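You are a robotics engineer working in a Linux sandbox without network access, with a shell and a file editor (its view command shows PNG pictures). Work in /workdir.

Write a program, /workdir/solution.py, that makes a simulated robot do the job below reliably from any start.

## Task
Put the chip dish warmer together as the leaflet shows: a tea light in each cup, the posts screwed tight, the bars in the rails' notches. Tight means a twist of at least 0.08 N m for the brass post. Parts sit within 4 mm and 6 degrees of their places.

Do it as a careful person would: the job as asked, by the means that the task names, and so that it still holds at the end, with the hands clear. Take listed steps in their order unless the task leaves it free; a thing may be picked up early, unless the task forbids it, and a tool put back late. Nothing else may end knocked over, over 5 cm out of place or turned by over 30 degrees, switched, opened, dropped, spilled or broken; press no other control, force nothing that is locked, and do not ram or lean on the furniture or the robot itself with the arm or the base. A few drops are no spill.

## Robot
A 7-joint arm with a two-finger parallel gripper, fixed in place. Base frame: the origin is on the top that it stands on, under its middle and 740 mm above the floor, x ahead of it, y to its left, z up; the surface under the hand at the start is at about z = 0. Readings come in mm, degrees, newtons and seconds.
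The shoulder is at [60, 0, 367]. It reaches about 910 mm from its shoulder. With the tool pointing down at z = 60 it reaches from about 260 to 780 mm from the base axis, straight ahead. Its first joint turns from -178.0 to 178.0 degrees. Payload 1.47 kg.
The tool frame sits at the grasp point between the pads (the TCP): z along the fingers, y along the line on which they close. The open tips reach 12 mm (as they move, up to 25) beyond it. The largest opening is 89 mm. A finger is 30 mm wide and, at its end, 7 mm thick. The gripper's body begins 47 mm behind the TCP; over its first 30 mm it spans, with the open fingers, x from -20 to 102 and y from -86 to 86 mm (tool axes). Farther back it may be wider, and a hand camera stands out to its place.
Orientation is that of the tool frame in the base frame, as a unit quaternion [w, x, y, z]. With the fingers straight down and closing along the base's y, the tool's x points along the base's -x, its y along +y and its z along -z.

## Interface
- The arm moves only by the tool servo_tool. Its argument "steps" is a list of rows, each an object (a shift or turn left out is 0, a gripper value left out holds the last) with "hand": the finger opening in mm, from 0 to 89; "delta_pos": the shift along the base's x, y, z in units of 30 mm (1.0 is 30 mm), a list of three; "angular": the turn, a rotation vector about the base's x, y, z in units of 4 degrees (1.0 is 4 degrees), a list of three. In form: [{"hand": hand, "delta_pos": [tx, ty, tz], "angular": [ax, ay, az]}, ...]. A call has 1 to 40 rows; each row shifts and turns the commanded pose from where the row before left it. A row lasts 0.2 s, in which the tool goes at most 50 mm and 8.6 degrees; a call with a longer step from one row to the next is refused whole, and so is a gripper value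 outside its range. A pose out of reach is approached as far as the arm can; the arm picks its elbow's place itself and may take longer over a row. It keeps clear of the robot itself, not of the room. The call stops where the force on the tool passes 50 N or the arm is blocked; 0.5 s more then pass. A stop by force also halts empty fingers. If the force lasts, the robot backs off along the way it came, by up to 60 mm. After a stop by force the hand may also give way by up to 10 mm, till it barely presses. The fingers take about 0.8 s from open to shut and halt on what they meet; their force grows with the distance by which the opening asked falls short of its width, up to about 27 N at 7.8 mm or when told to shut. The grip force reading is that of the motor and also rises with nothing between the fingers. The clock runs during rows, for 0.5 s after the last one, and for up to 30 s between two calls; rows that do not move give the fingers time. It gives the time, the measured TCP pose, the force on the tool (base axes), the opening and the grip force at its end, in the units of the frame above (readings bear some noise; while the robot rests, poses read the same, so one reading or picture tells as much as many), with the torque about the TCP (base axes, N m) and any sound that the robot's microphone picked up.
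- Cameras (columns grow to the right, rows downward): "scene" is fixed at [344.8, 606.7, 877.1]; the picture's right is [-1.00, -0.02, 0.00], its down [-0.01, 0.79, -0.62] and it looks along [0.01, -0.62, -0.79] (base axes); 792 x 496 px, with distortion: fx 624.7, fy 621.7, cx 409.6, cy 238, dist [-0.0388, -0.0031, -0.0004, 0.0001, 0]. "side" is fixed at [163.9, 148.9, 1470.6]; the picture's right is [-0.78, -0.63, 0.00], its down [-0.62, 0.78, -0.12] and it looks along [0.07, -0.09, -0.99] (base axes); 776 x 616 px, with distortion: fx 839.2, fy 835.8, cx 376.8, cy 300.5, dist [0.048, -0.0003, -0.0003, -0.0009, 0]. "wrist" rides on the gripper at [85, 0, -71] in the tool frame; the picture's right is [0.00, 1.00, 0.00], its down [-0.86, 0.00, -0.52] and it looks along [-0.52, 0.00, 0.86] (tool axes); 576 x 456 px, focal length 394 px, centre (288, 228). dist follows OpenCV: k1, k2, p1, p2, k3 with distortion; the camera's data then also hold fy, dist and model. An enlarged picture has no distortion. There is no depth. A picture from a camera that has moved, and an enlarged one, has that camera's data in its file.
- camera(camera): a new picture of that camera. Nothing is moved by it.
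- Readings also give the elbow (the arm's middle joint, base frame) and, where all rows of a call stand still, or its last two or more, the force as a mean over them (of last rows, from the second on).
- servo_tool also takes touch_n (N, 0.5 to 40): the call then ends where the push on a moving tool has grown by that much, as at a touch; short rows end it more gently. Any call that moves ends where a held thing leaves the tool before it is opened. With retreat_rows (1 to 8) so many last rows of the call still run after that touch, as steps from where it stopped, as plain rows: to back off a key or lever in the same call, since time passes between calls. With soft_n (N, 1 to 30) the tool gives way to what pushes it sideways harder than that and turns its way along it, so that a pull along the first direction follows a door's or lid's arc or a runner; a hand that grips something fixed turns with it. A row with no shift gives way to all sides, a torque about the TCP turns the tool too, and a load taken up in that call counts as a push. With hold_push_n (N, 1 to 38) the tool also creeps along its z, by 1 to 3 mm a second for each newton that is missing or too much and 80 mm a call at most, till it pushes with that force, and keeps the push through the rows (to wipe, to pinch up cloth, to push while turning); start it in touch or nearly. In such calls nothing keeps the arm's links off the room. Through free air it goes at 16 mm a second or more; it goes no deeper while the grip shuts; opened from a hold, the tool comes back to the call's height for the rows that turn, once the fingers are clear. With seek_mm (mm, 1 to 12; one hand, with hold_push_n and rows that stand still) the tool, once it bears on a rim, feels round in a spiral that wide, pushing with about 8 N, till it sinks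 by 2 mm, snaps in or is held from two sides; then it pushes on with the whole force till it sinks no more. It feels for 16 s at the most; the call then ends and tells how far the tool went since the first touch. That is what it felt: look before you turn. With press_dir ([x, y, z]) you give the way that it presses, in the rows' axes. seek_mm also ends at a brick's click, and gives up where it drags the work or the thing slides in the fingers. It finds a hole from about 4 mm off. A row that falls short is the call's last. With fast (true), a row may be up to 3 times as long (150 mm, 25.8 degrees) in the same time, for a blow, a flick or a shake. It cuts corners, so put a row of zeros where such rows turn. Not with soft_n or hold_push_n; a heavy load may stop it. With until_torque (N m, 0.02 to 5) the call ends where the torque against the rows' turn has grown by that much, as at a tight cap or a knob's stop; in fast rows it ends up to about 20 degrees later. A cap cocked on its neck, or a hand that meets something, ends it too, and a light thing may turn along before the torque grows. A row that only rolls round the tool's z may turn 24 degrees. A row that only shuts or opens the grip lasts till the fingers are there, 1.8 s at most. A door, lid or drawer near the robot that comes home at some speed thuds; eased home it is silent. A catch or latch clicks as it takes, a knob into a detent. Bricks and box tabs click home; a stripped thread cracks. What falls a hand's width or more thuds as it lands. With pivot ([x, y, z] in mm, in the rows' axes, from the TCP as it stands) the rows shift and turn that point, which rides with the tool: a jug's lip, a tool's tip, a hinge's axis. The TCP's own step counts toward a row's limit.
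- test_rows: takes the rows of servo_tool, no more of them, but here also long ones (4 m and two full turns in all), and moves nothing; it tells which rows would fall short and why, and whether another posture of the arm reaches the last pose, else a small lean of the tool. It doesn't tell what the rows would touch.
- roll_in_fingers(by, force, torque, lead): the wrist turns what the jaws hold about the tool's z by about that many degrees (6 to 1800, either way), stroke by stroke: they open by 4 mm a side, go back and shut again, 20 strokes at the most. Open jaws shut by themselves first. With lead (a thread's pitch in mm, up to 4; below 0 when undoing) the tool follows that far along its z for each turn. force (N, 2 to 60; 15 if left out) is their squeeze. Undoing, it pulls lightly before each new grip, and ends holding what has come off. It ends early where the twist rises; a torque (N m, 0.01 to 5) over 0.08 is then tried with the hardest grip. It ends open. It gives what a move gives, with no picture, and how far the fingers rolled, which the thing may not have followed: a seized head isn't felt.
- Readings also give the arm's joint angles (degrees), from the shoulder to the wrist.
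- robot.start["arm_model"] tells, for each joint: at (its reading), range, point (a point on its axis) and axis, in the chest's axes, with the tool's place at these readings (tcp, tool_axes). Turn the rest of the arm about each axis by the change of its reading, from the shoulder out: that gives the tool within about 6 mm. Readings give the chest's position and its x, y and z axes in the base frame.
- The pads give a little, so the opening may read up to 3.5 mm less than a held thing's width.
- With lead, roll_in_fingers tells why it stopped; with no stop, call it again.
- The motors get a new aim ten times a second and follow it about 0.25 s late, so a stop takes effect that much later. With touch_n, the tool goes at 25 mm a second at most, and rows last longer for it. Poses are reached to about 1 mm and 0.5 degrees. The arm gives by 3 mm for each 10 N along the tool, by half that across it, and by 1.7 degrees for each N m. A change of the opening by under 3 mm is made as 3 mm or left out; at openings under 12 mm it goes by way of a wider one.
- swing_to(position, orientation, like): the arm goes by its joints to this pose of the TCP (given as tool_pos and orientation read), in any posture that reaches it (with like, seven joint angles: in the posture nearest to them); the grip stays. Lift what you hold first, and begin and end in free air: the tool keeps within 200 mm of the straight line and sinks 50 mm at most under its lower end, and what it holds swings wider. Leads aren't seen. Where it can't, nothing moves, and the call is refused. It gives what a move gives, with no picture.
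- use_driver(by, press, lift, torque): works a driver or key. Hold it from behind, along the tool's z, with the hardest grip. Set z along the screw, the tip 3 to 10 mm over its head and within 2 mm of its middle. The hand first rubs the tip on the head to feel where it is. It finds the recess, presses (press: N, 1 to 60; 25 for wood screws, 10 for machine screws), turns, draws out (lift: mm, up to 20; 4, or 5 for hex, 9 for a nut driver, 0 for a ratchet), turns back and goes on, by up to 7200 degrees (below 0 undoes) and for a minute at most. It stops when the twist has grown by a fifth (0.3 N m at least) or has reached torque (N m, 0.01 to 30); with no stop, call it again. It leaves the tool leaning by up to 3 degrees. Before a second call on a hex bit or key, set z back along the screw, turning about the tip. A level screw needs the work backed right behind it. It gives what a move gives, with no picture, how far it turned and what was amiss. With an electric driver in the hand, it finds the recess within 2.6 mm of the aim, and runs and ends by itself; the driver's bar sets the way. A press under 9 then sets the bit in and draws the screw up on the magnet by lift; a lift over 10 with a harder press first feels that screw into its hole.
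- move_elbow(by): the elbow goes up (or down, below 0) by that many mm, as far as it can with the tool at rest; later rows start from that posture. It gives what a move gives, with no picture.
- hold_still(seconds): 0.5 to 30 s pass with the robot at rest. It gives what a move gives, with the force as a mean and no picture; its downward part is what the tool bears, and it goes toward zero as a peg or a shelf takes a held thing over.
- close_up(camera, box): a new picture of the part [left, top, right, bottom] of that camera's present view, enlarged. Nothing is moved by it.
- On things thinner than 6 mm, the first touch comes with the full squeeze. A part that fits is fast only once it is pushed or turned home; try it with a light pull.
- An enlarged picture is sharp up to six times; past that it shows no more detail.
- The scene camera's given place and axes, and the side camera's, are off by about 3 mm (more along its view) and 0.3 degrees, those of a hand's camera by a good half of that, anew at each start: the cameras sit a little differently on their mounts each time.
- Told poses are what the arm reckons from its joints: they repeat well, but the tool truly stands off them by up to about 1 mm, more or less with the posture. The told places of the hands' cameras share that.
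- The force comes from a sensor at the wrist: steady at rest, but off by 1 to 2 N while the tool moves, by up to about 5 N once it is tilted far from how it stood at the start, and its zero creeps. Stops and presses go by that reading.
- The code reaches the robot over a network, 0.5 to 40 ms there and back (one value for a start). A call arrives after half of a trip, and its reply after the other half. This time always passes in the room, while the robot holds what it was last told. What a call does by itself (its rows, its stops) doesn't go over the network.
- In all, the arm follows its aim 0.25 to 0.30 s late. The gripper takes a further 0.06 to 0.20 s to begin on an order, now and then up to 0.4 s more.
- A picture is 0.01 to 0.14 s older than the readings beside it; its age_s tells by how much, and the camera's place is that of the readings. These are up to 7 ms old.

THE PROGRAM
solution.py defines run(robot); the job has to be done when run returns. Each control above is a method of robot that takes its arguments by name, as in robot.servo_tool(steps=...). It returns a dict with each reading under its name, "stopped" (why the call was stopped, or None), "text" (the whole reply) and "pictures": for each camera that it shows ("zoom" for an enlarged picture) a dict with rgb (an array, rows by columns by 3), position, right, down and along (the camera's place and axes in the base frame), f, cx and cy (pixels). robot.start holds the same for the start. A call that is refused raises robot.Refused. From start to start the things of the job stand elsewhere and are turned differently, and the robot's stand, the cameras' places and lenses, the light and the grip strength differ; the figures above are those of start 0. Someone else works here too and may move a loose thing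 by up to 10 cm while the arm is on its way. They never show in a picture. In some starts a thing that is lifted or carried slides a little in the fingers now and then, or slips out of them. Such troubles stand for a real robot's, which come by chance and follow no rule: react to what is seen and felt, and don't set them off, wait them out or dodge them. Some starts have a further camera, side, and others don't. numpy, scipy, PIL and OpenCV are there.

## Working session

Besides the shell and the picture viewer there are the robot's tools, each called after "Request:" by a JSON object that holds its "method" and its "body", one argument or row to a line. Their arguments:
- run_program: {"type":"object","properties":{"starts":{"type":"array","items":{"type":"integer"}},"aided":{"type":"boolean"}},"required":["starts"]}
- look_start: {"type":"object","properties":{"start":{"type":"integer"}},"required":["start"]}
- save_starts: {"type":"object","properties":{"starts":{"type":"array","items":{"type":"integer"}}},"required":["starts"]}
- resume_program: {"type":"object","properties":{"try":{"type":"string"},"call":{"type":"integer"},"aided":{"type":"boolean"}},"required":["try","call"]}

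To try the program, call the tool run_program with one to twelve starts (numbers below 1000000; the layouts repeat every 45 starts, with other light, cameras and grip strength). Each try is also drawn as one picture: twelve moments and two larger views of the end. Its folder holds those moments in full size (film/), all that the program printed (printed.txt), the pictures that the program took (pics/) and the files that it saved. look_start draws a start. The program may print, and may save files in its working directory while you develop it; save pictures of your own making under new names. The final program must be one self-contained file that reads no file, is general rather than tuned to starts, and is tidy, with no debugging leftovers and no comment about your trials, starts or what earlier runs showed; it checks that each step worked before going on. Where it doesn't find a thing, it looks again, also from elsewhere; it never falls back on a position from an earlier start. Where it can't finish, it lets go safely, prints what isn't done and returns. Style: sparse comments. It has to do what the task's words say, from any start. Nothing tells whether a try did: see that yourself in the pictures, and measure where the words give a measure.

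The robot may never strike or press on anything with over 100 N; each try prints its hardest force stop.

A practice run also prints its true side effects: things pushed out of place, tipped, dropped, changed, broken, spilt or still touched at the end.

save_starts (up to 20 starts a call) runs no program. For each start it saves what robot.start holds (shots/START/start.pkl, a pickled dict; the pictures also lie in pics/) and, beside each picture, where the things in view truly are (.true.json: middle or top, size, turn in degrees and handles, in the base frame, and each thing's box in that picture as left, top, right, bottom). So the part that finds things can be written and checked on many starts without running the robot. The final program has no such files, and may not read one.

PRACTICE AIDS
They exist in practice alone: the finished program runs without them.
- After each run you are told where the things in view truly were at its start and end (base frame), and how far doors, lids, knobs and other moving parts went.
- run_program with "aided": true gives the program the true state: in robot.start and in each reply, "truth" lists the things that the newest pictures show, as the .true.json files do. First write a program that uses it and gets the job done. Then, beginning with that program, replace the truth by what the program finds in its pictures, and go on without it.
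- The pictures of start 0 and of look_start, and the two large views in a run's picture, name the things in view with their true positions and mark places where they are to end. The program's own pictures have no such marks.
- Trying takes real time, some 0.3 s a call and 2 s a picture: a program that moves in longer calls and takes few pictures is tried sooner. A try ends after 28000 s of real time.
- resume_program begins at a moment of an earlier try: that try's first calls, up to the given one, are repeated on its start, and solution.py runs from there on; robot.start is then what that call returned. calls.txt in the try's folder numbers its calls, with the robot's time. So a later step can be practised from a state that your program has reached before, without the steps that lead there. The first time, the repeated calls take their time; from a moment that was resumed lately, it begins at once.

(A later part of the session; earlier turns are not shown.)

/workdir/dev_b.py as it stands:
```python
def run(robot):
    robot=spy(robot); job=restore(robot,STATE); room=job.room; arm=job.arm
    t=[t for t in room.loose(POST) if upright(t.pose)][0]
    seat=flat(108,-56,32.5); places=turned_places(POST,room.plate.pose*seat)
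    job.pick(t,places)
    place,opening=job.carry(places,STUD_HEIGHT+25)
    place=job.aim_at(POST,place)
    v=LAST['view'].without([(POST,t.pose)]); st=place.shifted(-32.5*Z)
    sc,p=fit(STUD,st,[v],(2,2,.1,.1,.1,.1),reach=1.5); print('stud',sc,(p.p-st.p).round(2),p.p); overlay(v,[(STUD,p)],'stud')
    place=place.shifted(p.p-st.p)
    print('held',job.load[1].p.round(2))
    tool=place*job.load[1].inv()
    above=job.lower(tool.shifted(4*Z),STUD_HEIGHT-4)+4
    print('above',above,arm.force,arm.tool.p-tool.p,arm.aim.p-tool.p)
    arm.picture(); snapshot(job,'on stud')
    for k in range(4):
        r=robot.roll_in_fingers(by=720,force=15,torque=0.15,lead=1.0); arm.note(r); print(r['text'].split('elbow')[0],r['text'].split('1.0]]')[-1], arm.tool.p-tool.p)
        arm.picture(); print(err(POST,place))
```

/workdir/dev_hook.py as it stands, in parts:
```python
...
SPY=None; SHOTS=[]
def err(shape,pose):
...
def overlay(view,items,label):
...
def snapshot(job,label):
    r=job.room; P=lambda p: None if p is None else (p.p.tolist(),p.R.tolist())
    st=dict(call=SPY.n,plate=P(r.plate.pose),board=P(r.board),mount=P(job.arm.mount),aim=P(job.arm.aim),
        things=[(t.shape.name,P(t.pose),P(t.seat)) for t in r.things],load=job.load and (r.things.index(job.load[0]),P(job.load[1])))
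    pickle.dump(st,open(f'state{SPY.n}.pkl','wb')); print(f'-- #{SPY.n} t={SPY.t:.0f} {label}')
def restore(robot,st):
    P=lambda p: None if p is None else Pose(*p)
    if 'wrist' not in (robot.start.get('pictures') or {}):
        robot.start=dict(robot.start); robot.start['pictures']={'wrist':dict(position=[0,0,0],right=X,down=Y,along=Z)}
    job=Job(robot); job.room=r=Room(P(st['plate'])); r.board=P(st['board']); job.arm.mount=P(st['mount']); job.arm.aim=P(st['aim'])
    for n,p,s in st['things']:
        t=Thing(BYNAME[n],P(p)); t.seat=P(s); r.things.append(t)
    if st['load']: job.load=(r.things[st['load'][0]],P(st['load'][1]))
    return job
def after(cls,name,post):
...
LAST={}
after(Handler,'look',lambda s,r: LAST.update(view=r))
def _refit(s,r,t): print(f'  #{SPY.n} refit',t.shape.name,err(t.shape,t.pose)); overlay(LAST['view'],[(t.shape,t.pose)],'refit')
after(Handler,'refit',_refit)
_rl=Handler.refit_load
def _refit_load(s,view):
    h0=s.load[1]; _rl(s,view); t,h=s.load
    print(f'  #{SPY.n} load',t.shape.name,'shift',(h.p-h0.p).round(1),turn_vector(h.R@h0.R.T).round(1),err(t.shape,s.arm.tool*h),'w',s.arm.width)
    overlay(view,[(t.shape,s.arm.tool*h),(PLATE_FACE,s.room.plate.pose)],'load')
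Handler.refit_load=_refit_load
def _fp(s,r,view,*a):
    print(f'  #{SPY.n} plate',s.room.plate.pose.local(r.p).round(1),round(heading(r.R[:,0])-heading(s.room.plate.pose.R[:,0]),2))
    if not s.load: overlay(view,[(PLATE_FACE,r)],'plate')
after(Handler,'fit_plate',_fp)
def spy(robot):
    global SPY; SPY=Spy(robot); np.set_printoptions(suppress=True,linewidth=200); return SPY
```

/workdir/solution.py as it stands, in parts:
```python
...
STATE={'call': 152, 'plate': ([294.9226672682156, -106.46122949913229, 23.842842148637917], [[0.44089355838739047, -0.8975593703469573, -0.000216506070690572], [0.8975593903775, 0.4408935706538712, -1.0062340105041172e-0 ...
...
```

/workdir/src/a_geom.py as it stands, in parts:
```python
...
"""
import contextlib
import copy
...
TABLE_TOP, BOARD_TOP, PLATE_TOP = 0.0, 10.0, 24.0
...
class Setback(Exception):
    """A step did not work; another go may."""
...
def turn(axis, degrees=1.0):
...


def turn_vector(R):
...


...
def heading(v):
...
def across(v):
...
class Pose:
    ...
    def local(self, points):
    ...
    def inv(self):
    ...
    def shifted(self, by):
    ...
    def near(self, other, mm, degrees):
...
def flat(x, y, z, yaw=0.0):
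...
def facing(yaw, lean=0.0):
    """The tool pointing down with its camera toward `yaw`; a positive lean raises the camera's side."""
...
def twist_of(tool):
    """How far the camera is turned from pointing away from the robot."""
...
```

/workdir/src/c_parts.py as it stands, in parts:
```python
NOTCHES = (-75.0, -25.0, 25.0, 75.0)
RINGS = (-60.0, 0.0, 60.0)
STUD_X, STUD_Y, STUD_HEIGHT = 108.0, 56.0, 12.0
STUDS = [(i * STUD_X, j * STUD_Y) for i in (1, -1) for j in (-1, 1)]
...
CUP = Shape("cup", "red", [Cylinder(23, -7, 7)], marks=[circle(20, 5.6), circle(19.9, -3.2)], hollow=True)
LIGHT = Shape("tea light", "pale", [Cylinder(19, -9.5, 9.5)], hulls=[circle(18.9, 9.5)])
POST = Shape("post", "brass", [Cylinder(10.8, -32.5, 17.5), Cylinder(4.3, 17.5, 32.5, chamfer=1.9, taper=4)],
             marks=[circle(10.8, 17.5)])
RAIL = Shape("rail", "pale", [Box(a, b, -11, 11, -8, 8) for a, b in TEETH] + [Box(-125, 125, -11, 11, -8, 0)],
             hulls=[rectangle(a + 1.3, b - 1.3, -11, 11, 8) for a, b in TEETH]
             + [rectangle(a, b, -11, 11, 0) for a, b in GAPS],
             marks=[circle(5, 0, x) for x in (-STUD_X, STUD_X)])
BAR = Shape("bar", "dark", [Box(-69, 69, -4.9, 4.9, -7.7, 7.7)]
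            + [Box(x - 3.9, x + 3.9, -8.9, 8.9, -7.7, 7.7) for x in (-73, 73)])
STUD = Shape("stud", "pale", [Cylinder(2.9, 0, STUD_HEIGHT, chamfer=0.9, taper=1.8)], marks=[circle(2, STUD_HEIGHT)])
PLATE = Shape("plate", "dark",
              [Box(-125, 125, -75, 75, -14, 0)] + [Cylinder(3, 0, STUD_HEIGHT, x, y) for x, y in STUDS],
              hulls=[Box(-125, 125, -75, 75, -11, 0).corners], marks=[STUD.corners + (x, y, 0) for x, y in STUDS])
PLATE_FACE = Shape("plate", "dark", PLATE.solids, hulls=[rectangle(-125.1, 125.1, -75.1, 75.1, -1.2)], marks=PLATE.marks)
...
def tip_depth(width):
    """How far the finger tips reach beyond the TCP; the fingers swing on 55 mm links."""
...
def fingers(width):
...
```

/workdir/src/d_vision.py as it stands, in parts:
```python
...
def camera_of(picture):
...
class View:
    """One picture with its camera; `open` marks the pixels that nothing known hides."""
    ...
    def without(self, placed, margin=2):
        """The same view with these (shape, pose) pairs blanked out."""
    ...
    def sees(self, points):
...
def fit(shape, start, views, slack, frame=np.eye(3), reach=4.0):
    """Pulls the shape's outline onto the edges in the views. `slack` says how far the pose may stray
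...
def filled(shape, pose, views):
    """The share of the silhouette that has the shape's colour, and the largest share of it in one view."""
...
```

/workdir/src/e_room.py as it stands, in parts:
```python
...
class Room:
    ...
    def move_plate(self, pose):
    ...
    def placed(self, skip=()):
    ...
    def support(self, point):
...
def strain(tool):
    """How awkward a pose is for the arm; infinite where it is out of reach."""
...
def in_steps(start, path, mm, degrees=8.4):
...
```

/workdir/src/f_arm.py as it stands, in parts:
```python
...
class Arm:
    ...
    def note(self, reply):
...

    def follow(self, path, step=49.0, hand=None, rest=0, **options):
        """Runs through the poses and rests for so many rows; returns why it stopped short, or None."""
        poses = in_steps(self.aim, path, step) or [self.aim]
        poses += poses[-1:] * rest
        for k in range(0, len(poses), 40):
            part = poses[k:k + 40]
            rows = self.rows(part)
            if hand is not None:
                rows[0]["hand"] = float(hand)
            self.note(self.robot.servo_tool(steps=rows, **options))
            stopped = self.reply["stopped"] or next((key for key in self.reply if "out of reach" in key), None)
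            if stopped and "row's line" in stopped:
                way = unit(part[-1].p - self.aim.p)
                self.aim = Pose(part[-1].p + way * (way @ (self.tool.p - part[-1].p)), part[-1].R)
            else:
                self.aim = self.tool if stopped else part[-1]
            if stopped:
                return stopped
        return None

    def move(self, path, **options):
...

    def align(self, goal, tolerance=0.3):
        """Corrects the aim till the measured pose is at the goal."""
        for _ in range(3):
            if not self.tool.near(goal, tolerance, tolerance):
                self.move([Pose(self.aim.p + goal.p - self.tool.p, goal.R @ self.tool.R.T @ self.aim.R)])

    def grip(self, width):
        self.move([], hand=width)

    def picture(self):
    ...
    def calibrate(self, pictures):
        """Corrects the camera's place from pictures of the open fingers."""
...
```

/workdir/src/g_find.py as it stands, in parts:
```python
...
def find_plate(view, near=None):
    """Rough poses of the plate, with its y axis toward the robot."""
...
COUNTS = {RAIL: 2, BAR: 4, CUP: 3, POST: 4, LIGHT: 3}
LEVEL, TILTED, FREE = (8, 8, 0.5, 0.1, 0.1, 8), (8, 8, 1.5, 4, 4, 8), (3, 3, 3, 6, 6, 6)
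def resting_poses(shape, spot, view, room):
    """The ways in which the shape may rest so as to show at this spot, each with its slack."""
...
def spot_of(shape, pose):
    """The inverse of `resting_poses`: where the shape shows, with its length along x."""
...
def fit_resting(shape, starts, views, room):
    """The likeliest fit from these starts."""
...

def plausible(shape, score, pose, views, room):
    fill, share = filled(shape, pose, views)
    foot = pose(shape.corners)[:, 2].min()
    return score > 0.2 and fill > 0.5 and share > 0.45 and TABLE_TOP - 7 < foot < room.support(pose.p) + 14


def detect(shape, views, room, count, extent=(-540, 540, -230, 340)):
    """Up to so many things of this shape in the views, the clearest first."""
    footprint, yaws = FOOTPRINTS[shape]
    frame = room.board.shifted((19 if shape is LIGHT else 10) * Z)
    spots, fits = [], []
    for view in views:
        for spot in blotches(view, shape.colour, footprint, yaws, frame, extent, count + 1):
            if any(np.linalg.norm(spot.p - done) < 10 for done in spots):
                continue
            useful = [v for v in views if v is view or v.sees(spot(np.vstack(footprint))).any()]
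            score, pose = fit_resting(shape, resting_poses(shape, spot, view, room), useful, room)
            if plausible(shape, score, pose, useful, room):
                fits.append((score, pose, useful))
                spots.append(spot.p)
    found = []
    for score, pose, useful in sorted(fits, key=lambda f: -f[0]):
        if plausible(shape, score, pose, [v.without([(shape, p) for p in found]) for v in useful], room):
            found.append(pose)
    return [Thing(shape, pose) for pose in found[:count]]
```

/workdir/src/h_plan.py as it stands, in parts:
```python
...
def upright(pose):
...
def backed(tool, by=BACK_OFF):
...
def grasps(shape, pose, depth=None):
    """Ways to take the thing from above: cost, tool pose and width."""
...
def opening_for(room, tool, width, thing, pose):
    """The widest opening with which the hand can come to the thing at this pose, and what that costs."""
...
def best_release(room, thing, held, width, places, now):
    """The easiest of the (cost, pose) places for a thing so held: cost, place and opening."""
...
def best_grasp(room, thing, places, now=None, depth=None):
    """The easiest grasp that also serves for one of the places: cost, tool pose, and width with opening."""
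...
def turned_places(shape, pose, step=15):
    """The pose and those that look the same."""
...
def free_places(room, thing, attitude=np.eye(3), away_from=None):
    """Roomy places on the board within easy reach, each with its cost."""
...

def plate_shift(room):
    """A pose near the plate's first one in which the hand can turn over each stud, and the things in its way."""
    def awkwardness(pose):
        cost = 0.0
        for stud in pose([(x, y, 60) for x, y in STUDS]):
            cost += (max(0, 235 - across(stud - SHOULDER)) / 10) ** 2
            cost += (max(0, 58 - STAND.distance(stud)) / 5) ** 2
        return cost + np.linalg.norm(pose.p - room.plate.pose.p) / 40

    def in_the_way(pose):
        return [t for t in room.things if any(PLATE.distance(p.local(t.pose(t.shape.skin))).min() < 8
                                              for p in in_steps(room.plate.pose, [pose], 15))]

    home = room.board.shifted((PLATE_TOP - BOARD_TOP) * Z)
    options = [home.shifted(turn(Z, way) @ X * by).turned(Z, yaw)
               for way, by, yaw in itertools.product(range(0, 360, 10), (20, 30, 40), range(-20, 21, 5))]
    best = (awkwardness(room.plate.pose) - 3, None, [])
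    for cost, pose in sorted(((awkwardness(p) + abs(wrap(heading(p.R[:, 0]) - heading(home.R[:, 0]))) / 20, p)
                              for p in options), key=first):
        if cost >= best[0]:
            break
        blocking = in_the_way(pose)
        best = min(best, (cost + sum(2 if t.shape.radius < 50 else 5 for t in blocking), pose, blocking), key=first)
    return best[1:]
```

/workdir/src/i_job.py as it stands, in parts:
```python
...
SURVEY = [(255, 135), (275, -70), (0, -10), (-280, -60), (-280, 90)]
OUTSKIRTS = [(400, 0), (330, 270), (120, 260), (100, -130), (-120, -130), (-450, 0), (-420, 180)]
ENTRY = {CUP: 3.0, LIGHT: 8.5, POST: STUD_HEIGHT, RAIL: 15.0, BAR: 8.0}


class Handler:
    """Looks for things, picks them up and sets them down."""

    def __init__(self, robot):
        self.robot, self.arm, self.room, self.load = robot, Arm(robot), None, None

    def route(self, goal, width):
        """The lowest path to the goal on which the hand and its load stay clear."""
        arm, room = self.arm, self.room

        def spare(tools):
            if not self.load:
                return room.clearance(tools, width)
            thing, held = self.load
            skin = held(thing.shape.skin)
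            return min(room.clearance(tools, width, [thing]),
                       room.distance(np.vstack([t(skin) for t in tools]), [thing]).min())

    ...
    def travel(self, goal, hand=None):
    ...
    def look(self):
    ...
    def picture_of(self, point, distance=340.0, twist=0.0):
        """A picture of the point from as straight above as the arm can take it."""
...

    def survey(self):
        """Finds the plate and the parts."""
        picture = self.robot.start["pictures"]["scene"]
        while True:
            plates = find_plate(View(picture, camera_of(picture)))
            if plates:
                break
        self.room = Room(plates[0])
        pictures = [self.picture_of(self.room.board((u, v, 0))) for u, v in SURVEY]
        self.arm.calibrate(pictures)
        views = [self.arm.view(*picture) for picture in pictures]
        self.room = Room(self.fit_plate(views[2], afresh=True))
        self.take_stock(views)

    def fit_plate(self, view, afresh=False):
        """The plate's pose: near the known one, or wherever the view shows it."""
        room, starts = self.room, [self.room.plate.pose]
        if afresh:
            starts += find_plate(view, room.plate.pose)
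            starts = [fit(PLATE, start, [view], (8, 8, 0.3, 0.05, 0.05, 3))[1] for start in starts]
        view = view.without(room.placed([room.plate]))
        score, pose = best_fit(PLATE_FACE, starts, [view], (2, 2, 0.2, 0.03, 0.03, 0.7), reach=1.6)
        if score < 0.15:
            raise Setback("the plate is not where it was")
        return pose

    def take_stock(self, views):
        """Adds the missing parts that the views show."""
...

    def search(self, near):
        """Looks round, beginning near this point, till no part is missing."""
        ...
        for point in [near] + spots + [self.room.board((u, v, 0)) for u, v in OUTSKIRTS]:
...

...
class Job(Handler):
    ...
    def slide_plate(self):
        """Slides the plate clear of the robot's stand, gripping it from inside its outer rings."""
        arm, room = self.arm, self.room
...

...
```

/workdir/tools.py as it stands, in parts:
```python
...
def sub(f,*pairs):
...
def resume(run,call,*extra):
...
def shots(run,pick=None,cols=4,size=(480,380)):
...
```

```bash
cd /workdir
python3 - <<'E'
from tools import *
sub('f','''    def follow(self, path, step=49.0, hand=None, rest=0, **options):
        """Runs through the poses and rests for so many rows; returns why it stopped short, or None."""
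        poses = in_steps(self.aim, path, step) or [self.aim]
        poses += poses[-1:] * rest
''','''    def follow(self, path, step=49.0, hand=None, wait=0, rest=0, **options):
        """Runs through the poses, with still rows before and after; returns why it stopped short, or None."""
        poses = [self.aim] * wait + (in_steps(self.aim, path, step) or [self.aim])
        poses += poses[-1:] * rest
''','''    def align(self, goal, tolerance=0.3):
        """Corrects the aim till the measured pose is at the goal."""
        for _ in range(3):
            if not self.tool.near(goal, tolerance, tolerance):
                self.move([Pose(self.aim.p + goal.p - self.tool.p, goal.R @ self.tool.R.T @ self.aim.R)])

    def grip(self, width):
        self.move([], hand=width)
''','''    def align(self, goal, tolerance=0.4):
        """Corrects the aim till the tool is measured to be right over the goal."""
        for _ in range(3):
            error = (goal.p - self.tool.p) * [1, 1, 0]
            if not self.tool.near(Pose(self.tool.p + error, goal.R), tolerance, tolerance):
                self.move([Pose(self.aim.p + error, goal.R @ self.tool.R.T @ self.aim.R)])

    def call(self, control, **arguments):
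        """A control that moves the tool by itself."""
        self.note(getattr(self.robot, control)(**arguments))
        self.aim = self.tool
        return self.reply["stopped"]
''')
sub('g','''    return score > 0.2 and fill > 0.5 and share > 0.45 and TABLE_TOP - 7 < foot < room.support(pose.p) + 14
''','''    return score > (0.34 if shape in (BAR, RAIL) else 0.2) and fill > 0.6 and share > 0.4 and foot > TABLE_TOP - 7
''','def plausible(shape, score, pose, views, room):','def plausible(shape, score, pose, views):','if plausible(shape, score, pose, useful, room):','if plausible(shape, score, pose, useful):','for v in useful], room):','for v in useful]):')
sub('h','''def plate_shift(room):''','''def righting_places(room, thing):
    """Places at which a thing that lies on its side comes to stand; a bar is let go past its tipping point."""
    if thing.shape is not BAR:
        return free_places(room, thing)
    return [(cost + by / 2, pose.shifted(by * Z))
            for cost, pose in free_places(room, thing, turn(X, 36))[:40] for by in (0, 3, 6, 9, 12)]


def resting_places(room, thing, away_from=None):
    """Places for the thing as it lies; a lying post needs room for the slanted grasp that follows."""
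    if upright(thing.pose):
        return free_places(room, thing, away_from=away_from)
    if thing.shape in (BAR, RAIL):
        return free_places(room, thing, turn(X, math.copysign(90, thing.pose.R[2, 1])), away_from)
    places = []
    for cost, pose in free_places(room, thing, turn(Y, 90), away_from):
        slanted = sorted(((strain(tool), tool, width) for _, tool, width in grasps(thing.shape, pose)
                          if -0.8 < tool.R[:, 2] @ pose.R[:, 2] < -0.55), key=first)
        places.append((cost + min(c + opening_for(room, t, w, thing, pose)[0] for c, t, w in slanted[:9:3]), pose))
    return places


def plate_shift(room):''')
s=open('src/i_job.py').read()
a=s.index('    def survey(self)'); b=s.index('    def fit_plate')
s=s[:a]+s[b:]
a=s.index('    def search(self')
s=s[:a]+'''    def search(self, near, shape=None):
        """Looks round, beginning at this point, till no part is missing or one of this shape is at hand."""
        room = self.room
        spots = [sorted((room.board((u, v, 0)) for u, v in group), key=lambda p: np.linalg.norm(p - near))
                 for group in (SURVEY, OUTSKIRTS)]
        for point in [near] + spots[0] + spots[1]:
            if len(room.things) == sum(COUNTS.values()) or room.loose(shape):
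                return
            with contextlib.suppress(Setback):
                self.take_stock([self.arm.view(*self.picture_of(point))])

    def refit(self, thing):
        """Measures the thing anew from close by; forgets it if it has gone."""
        room, shape, view = self.room, thing.shape, self.look()
        starts = resting_poses(shape, spot_of(shape, thing.pose), view, room) + [(thing.pose, TILTED)]
        score, pose = fit_resting(shape, starts, [view], room)
        if not plausible(shape, score, pose, [view]):
            room.things.remove(thing)
            raise Setback(f"the {shape.name} is not where it was")
        thing.pose = pose

    def pick(self, thing, places, depth=None):
        arm, now = self.arm, None
        for _ in range(4):
            _, tool, sizes = best_grasp(self.room, thing, places, now, depth)
            if tool is None:
                raise Setback(f"no way to take the {thing.shape.name}")
            if now and backed(tool).near(now, 10, 9):
                break
            self.travel(backed(tool), hand=sizes[1])
            self.refit(thing)
            now = arm.aim
        else:
            raise Setback(f"the {thing.shape.name} can't be made out")
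        width, opening = sizes
        thing.failed.append(tool.R)
        arm.move([backed(tool, 34), tool], step=5, hand=opening, touch_n=6)
        arm.align(tool, 0.4 if thing.shape is POST and upright(thing.pose) else 1.3)
        held = arm.tool.inv() * thing.pose
        held.p[1] = (tool.inv() * thing.pose).p[1]
        self.load = Load(thing, held, width)
        arm.move([arm.aim.shifted(20 * Z)], step=10, hand=0, wait=2)
        if not self.holding():
            raise Setback(f"the grip missed the {thing.shape.name}")
        thing.failed.pop()

    def holding(self):
        return abs(self.arm.width - self.load.width) < 3.6

    def carry(self, places, height):
        """Takes the load to so high over the best of the places; returns that place and the opening for it."""
        thing, held, width = self.load
        _, place, opening = best_release(self.room, thing, held, width, places, self.arm.aim)
        if place is None:
            raise Setback(f"no way to set the {thing.shape.name} down")
        self.travel((place * held.inv()).shifted(height * Z))
        return place, min(opening, width + 15)

    def refit_load(self, view):
        """Measures how the load sits between the fingers."""
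        (thing, held, width), tool = self.load, self.arm.tool
        if not self.holding():
            raise Setback(f"the {thing.shape.name} has slipped out")
        fits = []
        for share, slack in ((1.0, (2, 0.7, 0.7, 0.3, 0.7, 0.3)), (0.88, (6, 0.7, 5, 1.5, 8, 1.5))):
            score, pose = fit(thing.shape, tool * held, [view], slack, tool.R, reach=slack[0])
            fits.append((share * score, pose))
        score, pose = max(fits, key=first)
        if score > 0.15:
            self.load = Load(thing, tool.inv() * pose, width)
        thing.pose = tool * self.load.held

    def lower(self, place, height, tolerance=0.4):
        """Lowers the load onto its place, feeling its way for the last `height`; returns how far it stays above."""
        arm, tool = self.arm, place * self.load.held.inv()
        arm.move([tool.shifted((height + 3) * Z)], step=15, rest=1)
        arm.align(tool, tolerance)
        stopped = arm.follow([arm.aim.shifted(-(height + 5.5) * Z)], step=1.8, touch_n=4)
        if not self.holding():
            raise Setback(stopped or "the load has slipped out")
        return arm.tool.p[2] - tool.p[2]

    def let_go(self, opening):
        arm, load = self.arm, self.load
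        load.thing.pose, self.load = arm.tool * load.held, None
        arm.move([backed(arm.aim)], step=15, hand=opening, wait=2, rest=1)

    def set_down(self, places):
        place, opening = self.carry(places, 25)
        self.refit_load(self.look())
        self.lower(place, 3, tolerance=2)
        self.let_go(opening)

    def relocate(self, thing, places, depth=None):
        self.pick(thing, places, depth)
        self.set_down(places)
'''
s=s.replace('''            thing, held = self.load
            skin''','''            thing, held, _ = self.load
            skin''').replace('''

class Handler:''','''
Load = collections.namedtuple("Load", "thing held width")


class Handler:''').replace('''ENTRY = {CUP: 3.0, LIGHT: 8.5, POST: STUD_HEIGHT, RAIL: 15.0, BAR: 8.0}
''','')
open('src/i_handle.py','w').write(s)
import os; os.remove('src/i_job.py')
sub('a','import contextlib','import collections\nimport contextlib')
E
cat > src/j_job.py <<'E'


# ---------------------------------------------------------------- the job

SEATS = ([(CUP, flat(x, 0, 7)) for x in RINGS] + [(LIGHT, flat(x, 0, 13.5)) for x in RINGS]
         + [(POST, flat(x, y, 32.5)) for x, y in STUDS] + [(RAIL, flat(0, y, 58)) for y in (-STUD_Y, STUD_Y)]
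         + [(BAR, flat(x, 0, 65.7, 90)) for x in NOTCHES])
# How far over its seat each part is let go or begins to thread, and how far it is lowered into it before that.
SHORT = {CUP: 0.0, LIGHT: 2.5, POST: 3.8, RAIL: 0.0, BAR: 0.0}
ENTRY = {CUP: 3.0, LIGHT: 7.5, POST: 8.2, RAIL: 15.0, BAR: 8.0}
PITCH, TIGHT = 1.25, 0.16
TOO_HARD = 22


class Job(Handler):
    def assemble(self):
        self.persist(self.survey)
        self.persist(self.slide_plate)
        for _ in range(3):
            for shape, seat in self.open_seats():
                self.persist(self.install, shape, seat)
            self.persist(self.inspect)
            if not self.open_seats():
                return

    def open_seats(self):
        things = self.room.things if self.room else []
        return [(shape, seat) for shape, seat in SEATS if not any(t.seat is seat for t in things)]

    def persist(self, step, *arguments):
        for _ in range(7):
            try:
                return step(*arguments)
            except Setback as setback:
                print(f"Trying again: {setback}.")
                with contextlib.suppress(Setback):
                    self.recover()
        raise Setback("too many setbacks")

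    def free_hand(self):
        """Sets down what the hand holds and draws it back."""
        arm, room = self.arm, self.room
        if self.load and self.holding():
            thing = self.load.thing
            with contextlib.suppress(Setback):
                arm.move([arm.aim.shifted(20 * Z)], step=10)
                thing.pose = arm.tool * self.load.held
                self.set_down(resting_places(room, thing))
        if self.load and self.holding():
            arm.follow([Pose((*arm.aim.p[:2], TABLE_TOP), arm.aim.R)], step=4, touch_n=5)
        if self.load:
            room.things.remove(self.load.thing)
            opening, self.load = max(self.load.width, arm.width) + 9, None
            arm.follow([], hand=min(opening, 89))
        if arm.tool.p[2] < 130:
            arm.move([backed(arm.aim, 30)], step=15)

    def recover(self):
        """Frees the hand and looks anew at everything near it."""
        if self.room is None:
            return
        room, spot = self.room, self.arm.tool.p * [1, 1, 0] + BOARD_TOP * Z
        self.free_hand()
        view = self.arm.view(*self.picture_of(spot, 300))
        if view.sees(room.plate.pose(PLATE.skin)).mean() > 0.3:
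            self.measure_plate()
        room.things = [t for t in room.things if t.seat or not view.sees(t.pose(t.shape.skin)).all()]
        self.take_stock([view])

    def survey(self):
        """Finds the plate, roughly with the scene camera, and then everything with the wrist camera."""
        arm, self.room = self.arm, None
        picture = self.robot.camera(camera="scene")["pictures"]["scene"]
        plates = find_plate(View(picture, camera_of(picture)))
        try:
            if not plates:
                raise Setback("the plate doesn't show")
            self.room = Room(plates[0])
            pictures = [self.picture_of(self.room.board((u, v, 0))) for u, v in SURVEY]
            arm.calibrate(pictures)
            views = [arm.view(*picture) for picture in pictures]
            self.room = Room(self.fit_plate(views[SURVEY.index((0, -10))], afresh=True))
        except Setback:
            self.room = None
            aside = Pose(R=turn(Z, -35 if arm.aim.p[1] > 0 else 35)) * arm.aim
            arm.move([arm.aim.shifted(max(0, 350 - arm.aim.p[2]) * Z), Pose((*aside.p[:2], 350), aside.R)])
            raise
        self.take_stock(views)
        self.search(self.room.board((*OUTSKIRTS[0], 0)))

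    def measure_plate(self):
        view = self.arm.view(*self.picture_of(self.room.plate.pose.p, 280))
        self.room.move_plate(self.fit_plate(view, afresh=True))
        return view

    def slide_plate(self):
        """Slides the plate clear of the robot's stand, gripping it from inside its outer rings."""
        arm, room = self.arm, self.room
        goal, blocking = plate_shift(room)
        if goal is None:
            return
        for thing in blocking:
            self.relocate(thing, resting_places(room, thing, away_from=goal))
        hold = min((Pose(tip_depth(89) * Z, facing(yaw)) for yaw in (90, -90)), key=lambda h: abs(twist_of(goal * h)))
        self.travel(backed(room.plate.pose * hold, 110), hand=89)
        room.move_plate(self.fit_plate(self.look(), afresh=True))
        tool = room.plate.pose * hold
        self.travel(backed(tool, 8))
        arm.align(tool)
        if not arm.follow([arm.aim.shifted(-12 * Z)], step=1.5, touch_n=3) or arm.tool.p[2] > tool.p[2] + 2:
            raise Setback("the fingers missed the rings")
        raised = Pose((*arm.aim.p[:2], arm.tool.p[2] + tip_depth(82) - tip_depth(89) + 0.3), arm.aim.R)
        arm.move([raised])
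        arm.move([], hand=74)
        gripped = arm.width > 79
        if gripped:
            arm.follow([goal * room.plate.pose.inv() * arm.aim], step=4, rest=2)
            room.move_plate(arm.tool * hold.inv() * flat(0, 0, tool.p[2] - arm.tool.p[2]))
        arm.move([backed(arm.aim)], step=15, hand=89, wait=2)
        self.measure_plate()
        if not gripped or not room.plate.pose.near(goal, 10, 5):
            raise Setback("the plate didn't follow")

    def install(self, shape, seat):
        """Fetches the handiest part of this shape, standing it up or moving it into the open first if need be."""
        room = self.room
        self.search(room.plate.pose.p, shape)
        if not room.loose(shape):
            raise Setback(f"no {shape.name} is to be seen")
        strays = [t for t in room.things if not t.seat and room.support(t.pose.p) > BOARD_TOP + 5]
        for thing in strays:
            if thing.shape is not shape:
                self.relocate(thing, resting_places(room, thing))

        def next_step(thing):
            if upright(thing.pose):
                places = turned_places(shape, room.plate.pose * seat.shifted(SHORT[shape] * Z))
                return best_grasp(room, thing, places)[0], thing, places, None
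            places, depth = righting_places(room, thing), 8 if shape is BAR else None
            return best_grasp(room, thing, places, depth=depth)[0] + 2, thing, places, depth

        things = [t for t in strays if t.shape is shape] or room.loose(shape)
        for _ in range(5):
            cost, thing, places, depth = min(map(next_step, things), key=first)
            if cost > TOO_HARD:
                _, thing, places = min(((best_grasp(room, t, places)[0], t, places) for t in things
                                        for places in [resting_places(room, t)]), key=first)
                self.relocate(thing, places)
            elif upright(thing.pose):
                return self.insert(thing, seat, places)
            else:
                self.relocate(thing, places, depth)
                thing.pose = flat(*thing.pose.p[:2], BOARD_TOP - shape.bounds.low[2], heading(thing.pose.R[:, 0]))
            things = [thing]
        raise Setback(f"the {shape.name} can't be brought to its place")

    def aim_at(self, shape, place):
        """Measures the load and what it goes onto; returns the corrected place."""
        room, view = self.room, self.look()
        seat = room.plate.pose.inv() * place
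        self.refit_load(view)
        room.move_plate(self.fit_plate(view))
        place = room.plate.pose * seat
        if shape is POST:
            guides = [(STUD, room.plate.pose * flat(*seat.p[:2], 0))]
        else:
            under = {LIGHT: CUP, BAR: RAIL}.get(shape)
            guides = [(under, t.pose) for t in room.things
                      if t.shape is under and t.seat and across(t.pose.p - place.p) < under.radius]
        view, shifts = view.without([(shape, self.load.thing.pose)]), []
        for guide, expected in guides:
            score, pose = fit(guide, expected, [view], (1.5, 1.5, 0.2, 0.05, 0.05, 0.2), reach=1.6)
            shifts += [pose.p - expected.p] * (score > 0.25)
        return place.shifted(np.mean(shifts or [0 * Z], axis=0) * [1, 1, 0])

    def insert(self, thing, seat, places):
        shape, arm, room = thing.shape, self.arm, self.room
        self.pick(thing, places)
        for _ in range(3):
            place, opening = self.carry(places, ENTRY[shape] + 27)
            place = self.aim_at(shape, place)
            places, home = [(0, place)], (place * self.load.held.inv()).p[2] + max(ENTRY[shape] / 2, 1.8)
            self.lower(place, ENTRY[shape])
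            if arm.tool.p[2] > home:
                arm.call("servo_tool", steps=[{}] * 3, hold_push_n=6, seek_mm=3, press_dir=[0, 0, -1])
            if arm.tool.p[2] < home:
                break
            arm.move([arm.aim.shifted(15 * Z)], step=10)
        else:
            raise Setback(f"the {shape.name} won't go in")
        if shape is POST:
            self.screw(place.p[2] - SHORT[POST])
        self.let_go(opening)
        thing.seat, thing.pose = seat, room.plate.pose * seat
        if not self.seated(thing, self.look()):
            raise Setback(f"the {shape.name} doesn't sit right")

    def screw(self, home):
        """Turns the post that the hand has set on its stud till it is down and tight."""
        arm, held = self.arm, self.load.held
        for _ in range(3):
            stopped = arm.call("roll_in_fingers", by=1400, force=15, torque=TIGHT, lead=PITCH) or ""
            if "torque asked for" in stopped and (arm.tool * held).p[2] < home + 1.8:
                return
        raise Setback("the post won't tighten")

    def seated(self, thing, view):
        """Whether an installed part shows at its seat; if not, it counts as loose again."""
        room, shape = self.room, thing.shape
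        view = view.without([(t.shape, t.pose) for t in room.things if t.pose.p[2] > thing.pose.p[2] + 3])
        tight = fit(shape, thing.pose, [view], (1.5, 1.5, 0.7, 0.5, 0.5, 0.5), reach=2)
        loose = fit(shape, thing.pose, [view], (6, 6, 6, 8, 8, 8), reach=6)
        score, pose = loose if 0.85 * loose[0] > tight[0] else tight
        there = score > 0.18 and filled(shape, pose, [view])[0] > 0.5
        if there and pose.near(thing.pose, 3.5, 5):
            return True
        thing.seat, thing.pose = None, pose
        if not there:
            room.things.remove(thing)
        return False

    def inspect(self):
        view = self.measure_plate()
        for thing in [t for t in self.room.things if t.seat and t.shape in (RAIL, BAR)]:
            self.seated(thing, view)

    def withdraw(self):
        arm = self.arm
        with contextlib.suppress(Setback, self.robot.Refused):
            if self.room:
                self.free_hand()
            arm.move([arm.aim.shifted(max(0, 220 - arm.aim.p[2]) * Z)])


def run(robot):
    job = Job(robot)
    try:
        job.assemble()
    except (Setback, robot.Refused) as trouble:
        print(f"Stopping: {trouble}.")
    job.withdraw()
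    missing = collections.Counter(shape.name for shape, _ in job.open_seats())
    print("Not installed: " + ", ".join(f"{n} x {name}" for name, n in missing.items()) if missing else "All assembled.")
E
python3 - <<'E'
from tools import *
sub('/workdir/dev_hook.py',"load=job.load and (r.things.index(job.load[0]),P(job.load[1])))","load=job.load and (r.things.index(job.load[0]),P(job.load[1]),job.load[2]))",
"    if st['load']: job.load=(r.things[st['load'][0]],P(st['load'][1]))","    if st['load']: job.load=Load(r.things[st['load'][0]],P(st['load'][1]),(*st['load'],22)[2])",
"t.seat=P(s); r.things.append(t)","t.seat=s and min((q for sh,q in SEATS if sh is t.shape),key=lambda q:np.linalg.norm(q.p-s[0])); r.things.append(t)",
"_rl(s,view); t,h=s.load","_rl(s,view); t,h,_=s.load",
"def _refit(s,r,t): print(f'  #{SPY.n} refit',t.shape.name,err(t.shape,t.pose));","def sf(sh,p,v): return f's{fit(sh,p,[v],(.05,)*6,reach=.6)[0]:.2f} f{filled(sh,p,[v])[0]:.2f}'\ndef _refit(s,r,t): print(f'  #{SPY.n} refit',t.shape.name,err(t.shape,t.pose),sf(t.shape,t.pose,LAST['view']));",
"'w',s.arm.width)","'w',s.arm.width,sf(t.shape,s.arm.tool*h,view))",
"def _fp(s,r,view,*a):\n    print(f'  #{SPY.n} plate',s.room.plate.pose.local(r.p).round(1),round(heading(r.R[:,0])-heading(s.room.plate.pose.R[:,0]),2))",
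"def _fp(s,r,view,*a):\n    print(f'  #{SPY.n} plate',s.room.plate.pose.local(r.p).round(1),round(heading(r.R[:,0])-heading(s.room.plate.pose.R[:,0]),2),sf(PLATE_FACE,r,view.without(s.room.placed([s.room.plate]))))",
"def spy(robot):",'''after(Handler,'lower',lambda s,r,*a: print(f'  #{SPY.n} above {r:.1f} F',s.arm.force,'J',np.round(s.arm.reply['joint angles'])))
after(Handler,'pick',lambda s,r,t,*a: print(f'  #{SPY.n} picked {t.shape.name} at {t.pose.p.round()} lean {math.degrees(math.asin(s.arm.tool.R[2,0])):.0f} twist {twist_of(s.arm.tool):.0f} w {s.arm.width} Fz {s.arm.force[2]}'))
after(Handler,'set_down',lambda s,r,*a: snapshot(s,'set down'))
for _n in ('survey','slide_plate','insert','recover'): after(Job,_n,lambda s,r,*a,_n=_n: s.room and snapshot(s,_n+' '+(a[0].shape.name if a else '')))
after(Handler,'take_stock',lambda s,r,vs: (print('  stock',[(t.shape.name[:3],*t.pose.p.round().astype(int).tolist()) for t in s.room.things if not t.seat] if len(vs)==1 else len(s.room.things)),[overlay(v,s.room.placed(),'stock') for v in vs]))
after(Job,'screw',lambda s,r,home: print(f"  #{SPY.n} screwed {(s.arm.tool*s.load.held).p[2]-home:.1f}",s.arm.reply.get('fingers rolled'),s.arm.reply.get('strokes')))
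_sd=Job.seated
def _seated(s,t,v):
    p=t.pose; r=_sd(s,t,v); sc,q=fit(t.shape,p,[v],(3,3,3,4,4,4),reach=3)
    print(f'  #{SPY.n} seated',t.shape.name,r,f'{sc:.2f}',p.local(q.p).round(1),turn_vector(p.R.T@q.R).round(1),err(t.shape,p)); overlay(v,[(t.shape,t.pose)],'seated'); return r
Job.seated=_seated
_run=run
def run(robot): _run(spy(robot))
def spy(robot):''')
E
cat > dev_c.py <<'E'
def run(robot):
    job=restore(spy(robot),STATE)
    job.survey=job.slide_plate=lambda: None
    if 'SETUP' in globals(): SETUP(job)
    try: job.assemble()
    except Setback as e: print('STOP',e)
    job.withdraw(); print(job.open_seats())
E
cat > dev_d.py <<'E'
def SETUP(job):
    t=job.load.thing; job.arm.aim=job.arm.tool; job.let_go(37); t.seat=SEATS[6][1]; t.pose=job.room.plate.pose*t.seat
E
python3 - <<'E'
from tools import *
import shutil; shutil.copy('runs/018_start0/state168.pkl','runs/018_start0/state171.pkl')
resume('018_start0',171,'dev_c.py','dev_d.py')
E
python3 -c "import solution"
```

```text
(no output)
```

```bash
cd /workdir && sed -i 's/^def run(robot):$/def run(robot):\n    if robot.start["time"]<1: return _run(spy(robot))/' dev_c.py && python3 -c "
from tools import *; resume('018_start0',171,'dev_c.py','dev_d.py')" && python3 -c "import solution"
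```

```text
(no output)
```

Request:
{"method": "resume_program", "body": {
  "try": "018_start0",
  "call": 171,
  "aided": true
}}

```text
start 0: the program ran to its end; ended at 595 s after 90 calls; force stops 0; side effects: none; picture: runs/019_start0/film.png
truly, at the start (base frame, mm): candle cup middle [620.0, 124.0, 15.0], turned -32.0 degrees; tea light middle [545.0, 203.0, 16.0], turned 112.0 degrees; candle cup middle [513.0, 55.0, 17.0], turned -83.0 degrees; tea light middle [436.0, 100.0, 20.0], turned 110.0 degrees; candle cup middle [442.0, -94.0, 17.0], turned -171.0 degrees; tea light middle [611.0, 24.0, 20.0], turned -27.0 degrees; notched rail middle [168.0, -380.0, 18.0], turned -135.0 degrees; notched rail middle [122.0, -334.0, 18.0], turned -135.0 degrees; grid bar middle [99.0, -191.0, 18.0], turned -135.0 degrees; grid bar middle [59.0, -231.0, 18.0], turned -135.0 degrees; grid bar middle [20.0, -270.0, 18.0], turned -135.0 degrees; grid bar middle [-20.0, -310.0, 18.0], turned -135.0 degrees; brass post middle [442.0, 193.0, 21.0], turned -131.0 degrees; brass post middle [308.0, 181.0, 11.0], turned 149.0 degrees; brass post middle [350.0, 230.0, 11.0], turned 156.0 degrees; brass post middle [346.0, 114.0, 21.0], turned 80.0 degrees
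truly, at the end (base frame, mm): candle cup middle [320.0, -53.0, 31.0], turned -117.0 degrees; tea light middle [320.0, -52.0, 38.0], turned 115.0 degrees; candle cup middle [294.0, -106.0, 31.0], turned -170.0 degrees; tea light middle [269.0, -161.0, 38.0], turned 55.0 degrees; candle cup middle [269.0, -161.0, 31.0], turned 163.0 degrees; tea light middle [294.0, -106.0, 38.0], turned -54.0 degrees; notched rail middle [168.0, -380.0, 18.0], turned -135.0 degrees; notched rail middle [122.0, -334.0, 18.0], turned -135.0 degrees; grid bar middle [99.0, -191.0, 18.0], turned -135.0 degrees; grid bar middle [60.0, -230.0, 18.0], turned -135.0 degrees; grid bar middle [20.0, -270.0, 18.0], turned -135.0 degrees; grid bar middle [-20.0, -310.0, 18.0], turned -135.0 degrees; brass post middle [391.0, -34.0, 57.0], turned -37.0 degrees; brass post middle [309.0, 180.0, 11.0], turned 149.0 degrees; brass post middle [290.0, 15.0, 57.0], turned -174.0 degrees; brass post middle [297.0, -228.0, 57.0], turned -26.0 degrees
ar', -19, -310, 18), ('bar', 21, -270, 18), ('bar', 61, -231, 18), ('bar', 100, -191, 18), ('pos', 309, 181, 11)]
-- #236 t=565 recover 
Trying again: no way to take the post.
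  #240 plate [ 0.1 -0.   0. ] -0.07 s0.47 f0.99
  stock [('rai', 169, -380, 18), ('rai', 125, -333, 19), ('bar', -19, -310, 18), ('bar', 21, -270, 18), ('bar', 61, -231, 18), ('bar', 100, -191, 18), ('pos', 309, 181, 11)]
-- #240 t=570 recover 
Trying again: no way to take the post.
  #244 plate [-0.2 -0.4 -0. ] 0.03 s0.47 f0.99
  stock [('rai', 169, -380, 18), ('rai', 125, -333, 19), ('bar', -19, -310, 18), ('bar', 21, -270, 18), ('bar', 61, -231, 18), ('bar', 100, -191, 18), ('pos', 309, 181, 11)]
-- #244 t=575 recover 
Trying again: no way to take the post.
  #248 plate [ 0.2  0.2 -0. ] -0.07 s0.48 f0.98
  stock [('rai', 169, -380, 18), ('rai', 125, -333, 19), ('bar', -19, -310, 18), ('bar', 21, -270, 18), ('bar', 61, -231, 18), ('bar', 100, -191, 18), ('pos', 309, 181, 11)]
-- #248 t=580 recover 
Trying again: no way to take the post.
  #252 plate [-0.  -0.2 -0.1] -0.01 s0.47 f0.99
  stock [('rai', 169, -380, 18), ('rai', 125, -333, 19), ('bar', -19, -310, 18), ('bar', 21, -270, 18), ('bar', 61, -231, 18), ('bar', 100, -191, 18), ('pos', 309, 181, 11)]
-- #252 t=584 recover 
Trying again: no way to take the post.
  #256 plate [ 0.  -0.1  0. ] -0.02 s0.49 f0.99
  stock [('rai', 169, -380, 18), ('rai', 125, -333, 19), ('bar', -19, -310, 18), ('bar', 21, -270, 18), ('bar', 61, -231, 18), ('bar', 100, -191, 18), ('pos', 309, 181, 11)]
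-- #256 t=589 recover 
Trying again: no way to take the post.
  #260 plate [-0.3  0.5 -0. ] 0.11 s0.48 f0.99
  stock [('rai', 169, -380, 18), ('rai', 125, -333, 19), ('bar', -19, -310, 18), ('bar', 21, -270, 18), ('bar', 61, -231, 18), ('bar', 100, -191, 18), ('pos', 309, 181, 11)]
-- #260 t=594 recover 
STOP too many setbacks
[(<<run_path>.Shape object at 0x7fad29b80690>, <<run_path>.Pose object at 0x7fad2a3fa4e0>), (<<run_path>.Shape object at 0x7fad2a33b100>, <<run_path>.Pose object at 0x7fad2a3fa5d0>), (<<run_path>.Shape object at 0x7fad2a33b100>, <<run_path>.Pose object at 0x7fad29af5390>), (<<run_path>.Shape object at 0x7fad2a33b230>, <<run_path>.Pose object at 0x7fad29af5630>), (<<run_path>.Shape object at 0x7fad2a33b230>, <<run_path>.Pose object at 0x7fad29ab21a0>), (<<run_path>.Shape object at 0x7fad2a33b230>, <<run_path>.Pose object at 0x7fad29b7e750>), (<<run_path>.Shape object at 0x7fad2a33b230>, <<run_path>.Pose object at 0x7fad29b7e810>)]
```

```bash
cd /workdir && head -32 runs/019_start0/printed.txt | cut -c1-220; python3 -c "
from tools import *; print(shots('019_start0',lambda n:n<=233,4))"
```

```text
  #174 refit post e[-0.3 -0.1 -0.3] tilt 90/90 s0.57 f0.91
  #176 picked post at [350. 230.  11.] lean 45 twist 28 w 21.2 Fz -3.0
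  #178 load post shift [ 0.1  0.1 -0. ] [ 0.  0. -0.] e[-0.1 -0.   0.3] tilt 0/1 w 21.2 s0.57 f0.83
  #180 above -0.2 F [ 2.  -0.2  2.3] J [ 174.  -72. -125.   88.  -51.  100.   21.]
-- #181 t=319 set down
  #183 refit post e[-0.5  0.3 -0.5] tilt 0/0 s0.54 f0.89
  #188 picked post at [406. 188.  43.] lean 1 twist 1 w 22.0 Fz -1.7
  #190 load post shift [ 0.   0.  -0.1] [-0.   0.1 -0. ] e[-0.4  0.4  0.4] tilt 0/1 w 22.0 s0.51 f0.87
  #190 plate [1.4 0.4 0. ] -0.12 s0.50 f0.99
  #195 above 7.6 F [ 0.1  0.  -1.4] J [ 72. -61. -98. 168. -91.  59.  54.]
  #196 servo_tool stopped: stopped in row 3: it sank and bears again, or is held from two sides; the commanded pose is now the measured o [-0.3, 0.0, 0.2]
  #198 roll_in_fingers stopped: the twist at the wrist rose to the torque asked for [-0.1, 0.1, -0.2]
  #198 screwed 0.6 86.0 3
  #200 seated post True 0.51 [-1.8  1.9  0.9] [ 0.3 -0.   0.2] e[ 3.   1.1 -0.7] tilt 0/0
-- #200 t=428 insert post
Trying again: out of reach, approached as far as the arm can.
  #206 plate [-1.1  1.3 -0.1] 0.55 s0.46 f0.98
  stock [('rai', 169, -380, 18), ('rai', 125, -333, 19), ('bar', -19, -310, 18), ('bar', 21, -270, 18), ('bar', 61, -231, 18), ('bar', 100, -191, 18), ('pos', 347, 117, 21), ('pos', 309, 181, 11)]
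-- #206 t=440 recover 
  #208 refit post e[ 0.5  0.5 -0.1] tilt 90/90 s0.53 f0.97
  #210 picked post at [347. 117.  21.] lean 50 twist -42 w 21.2 Fz -1.7
  #212 load post shift [-0.5  0.   0. ] [-0. -0.  0.] e[0.  0.2 0.1] tilt 0/0 w 21.2 s0.61 f0.96
  #214 above 0.1 F [ 0.2 -1.2  1.8] J [ 150.  -77. -117.   95.  -51.   94.   38.]
-- #215 t=459 set down
  #217 refit post e[-0.4  0.3 -0.4] tilt 0/0 s0.58 f0.94
  #220 picked post at [421. 132.  43.] lean 0 twist -5 w 21.2 Fz -1.5
  #222 load post shift [-0.2  0.  -0.1] [-0.   0.1 -0. ] e[-0.5  0.5  0.4] tilt 0/0 w 21.2 s0.56 f0.93
  #222 plate [-0.8  0.6 -0. ] 0.07 s0.32 f0.99
  #227 above -0.3 F [ 0.2  0.  -3.1] J [  50.  -52. -107.  149.  -81.   50.   50.]
  #229 roll_in_fingers stopped: the twist at the wrist rose to the torque asked for [-0.1, 0.5, -0.2]
  #229 screwed -0.2 10.0 2
  #231 seated post True 0.51 [-0.2 -0.6  0.7] [-0.3  0.1 -0. ] e[ 0.3 -0.  -0.7] tilt 0/0
12
```

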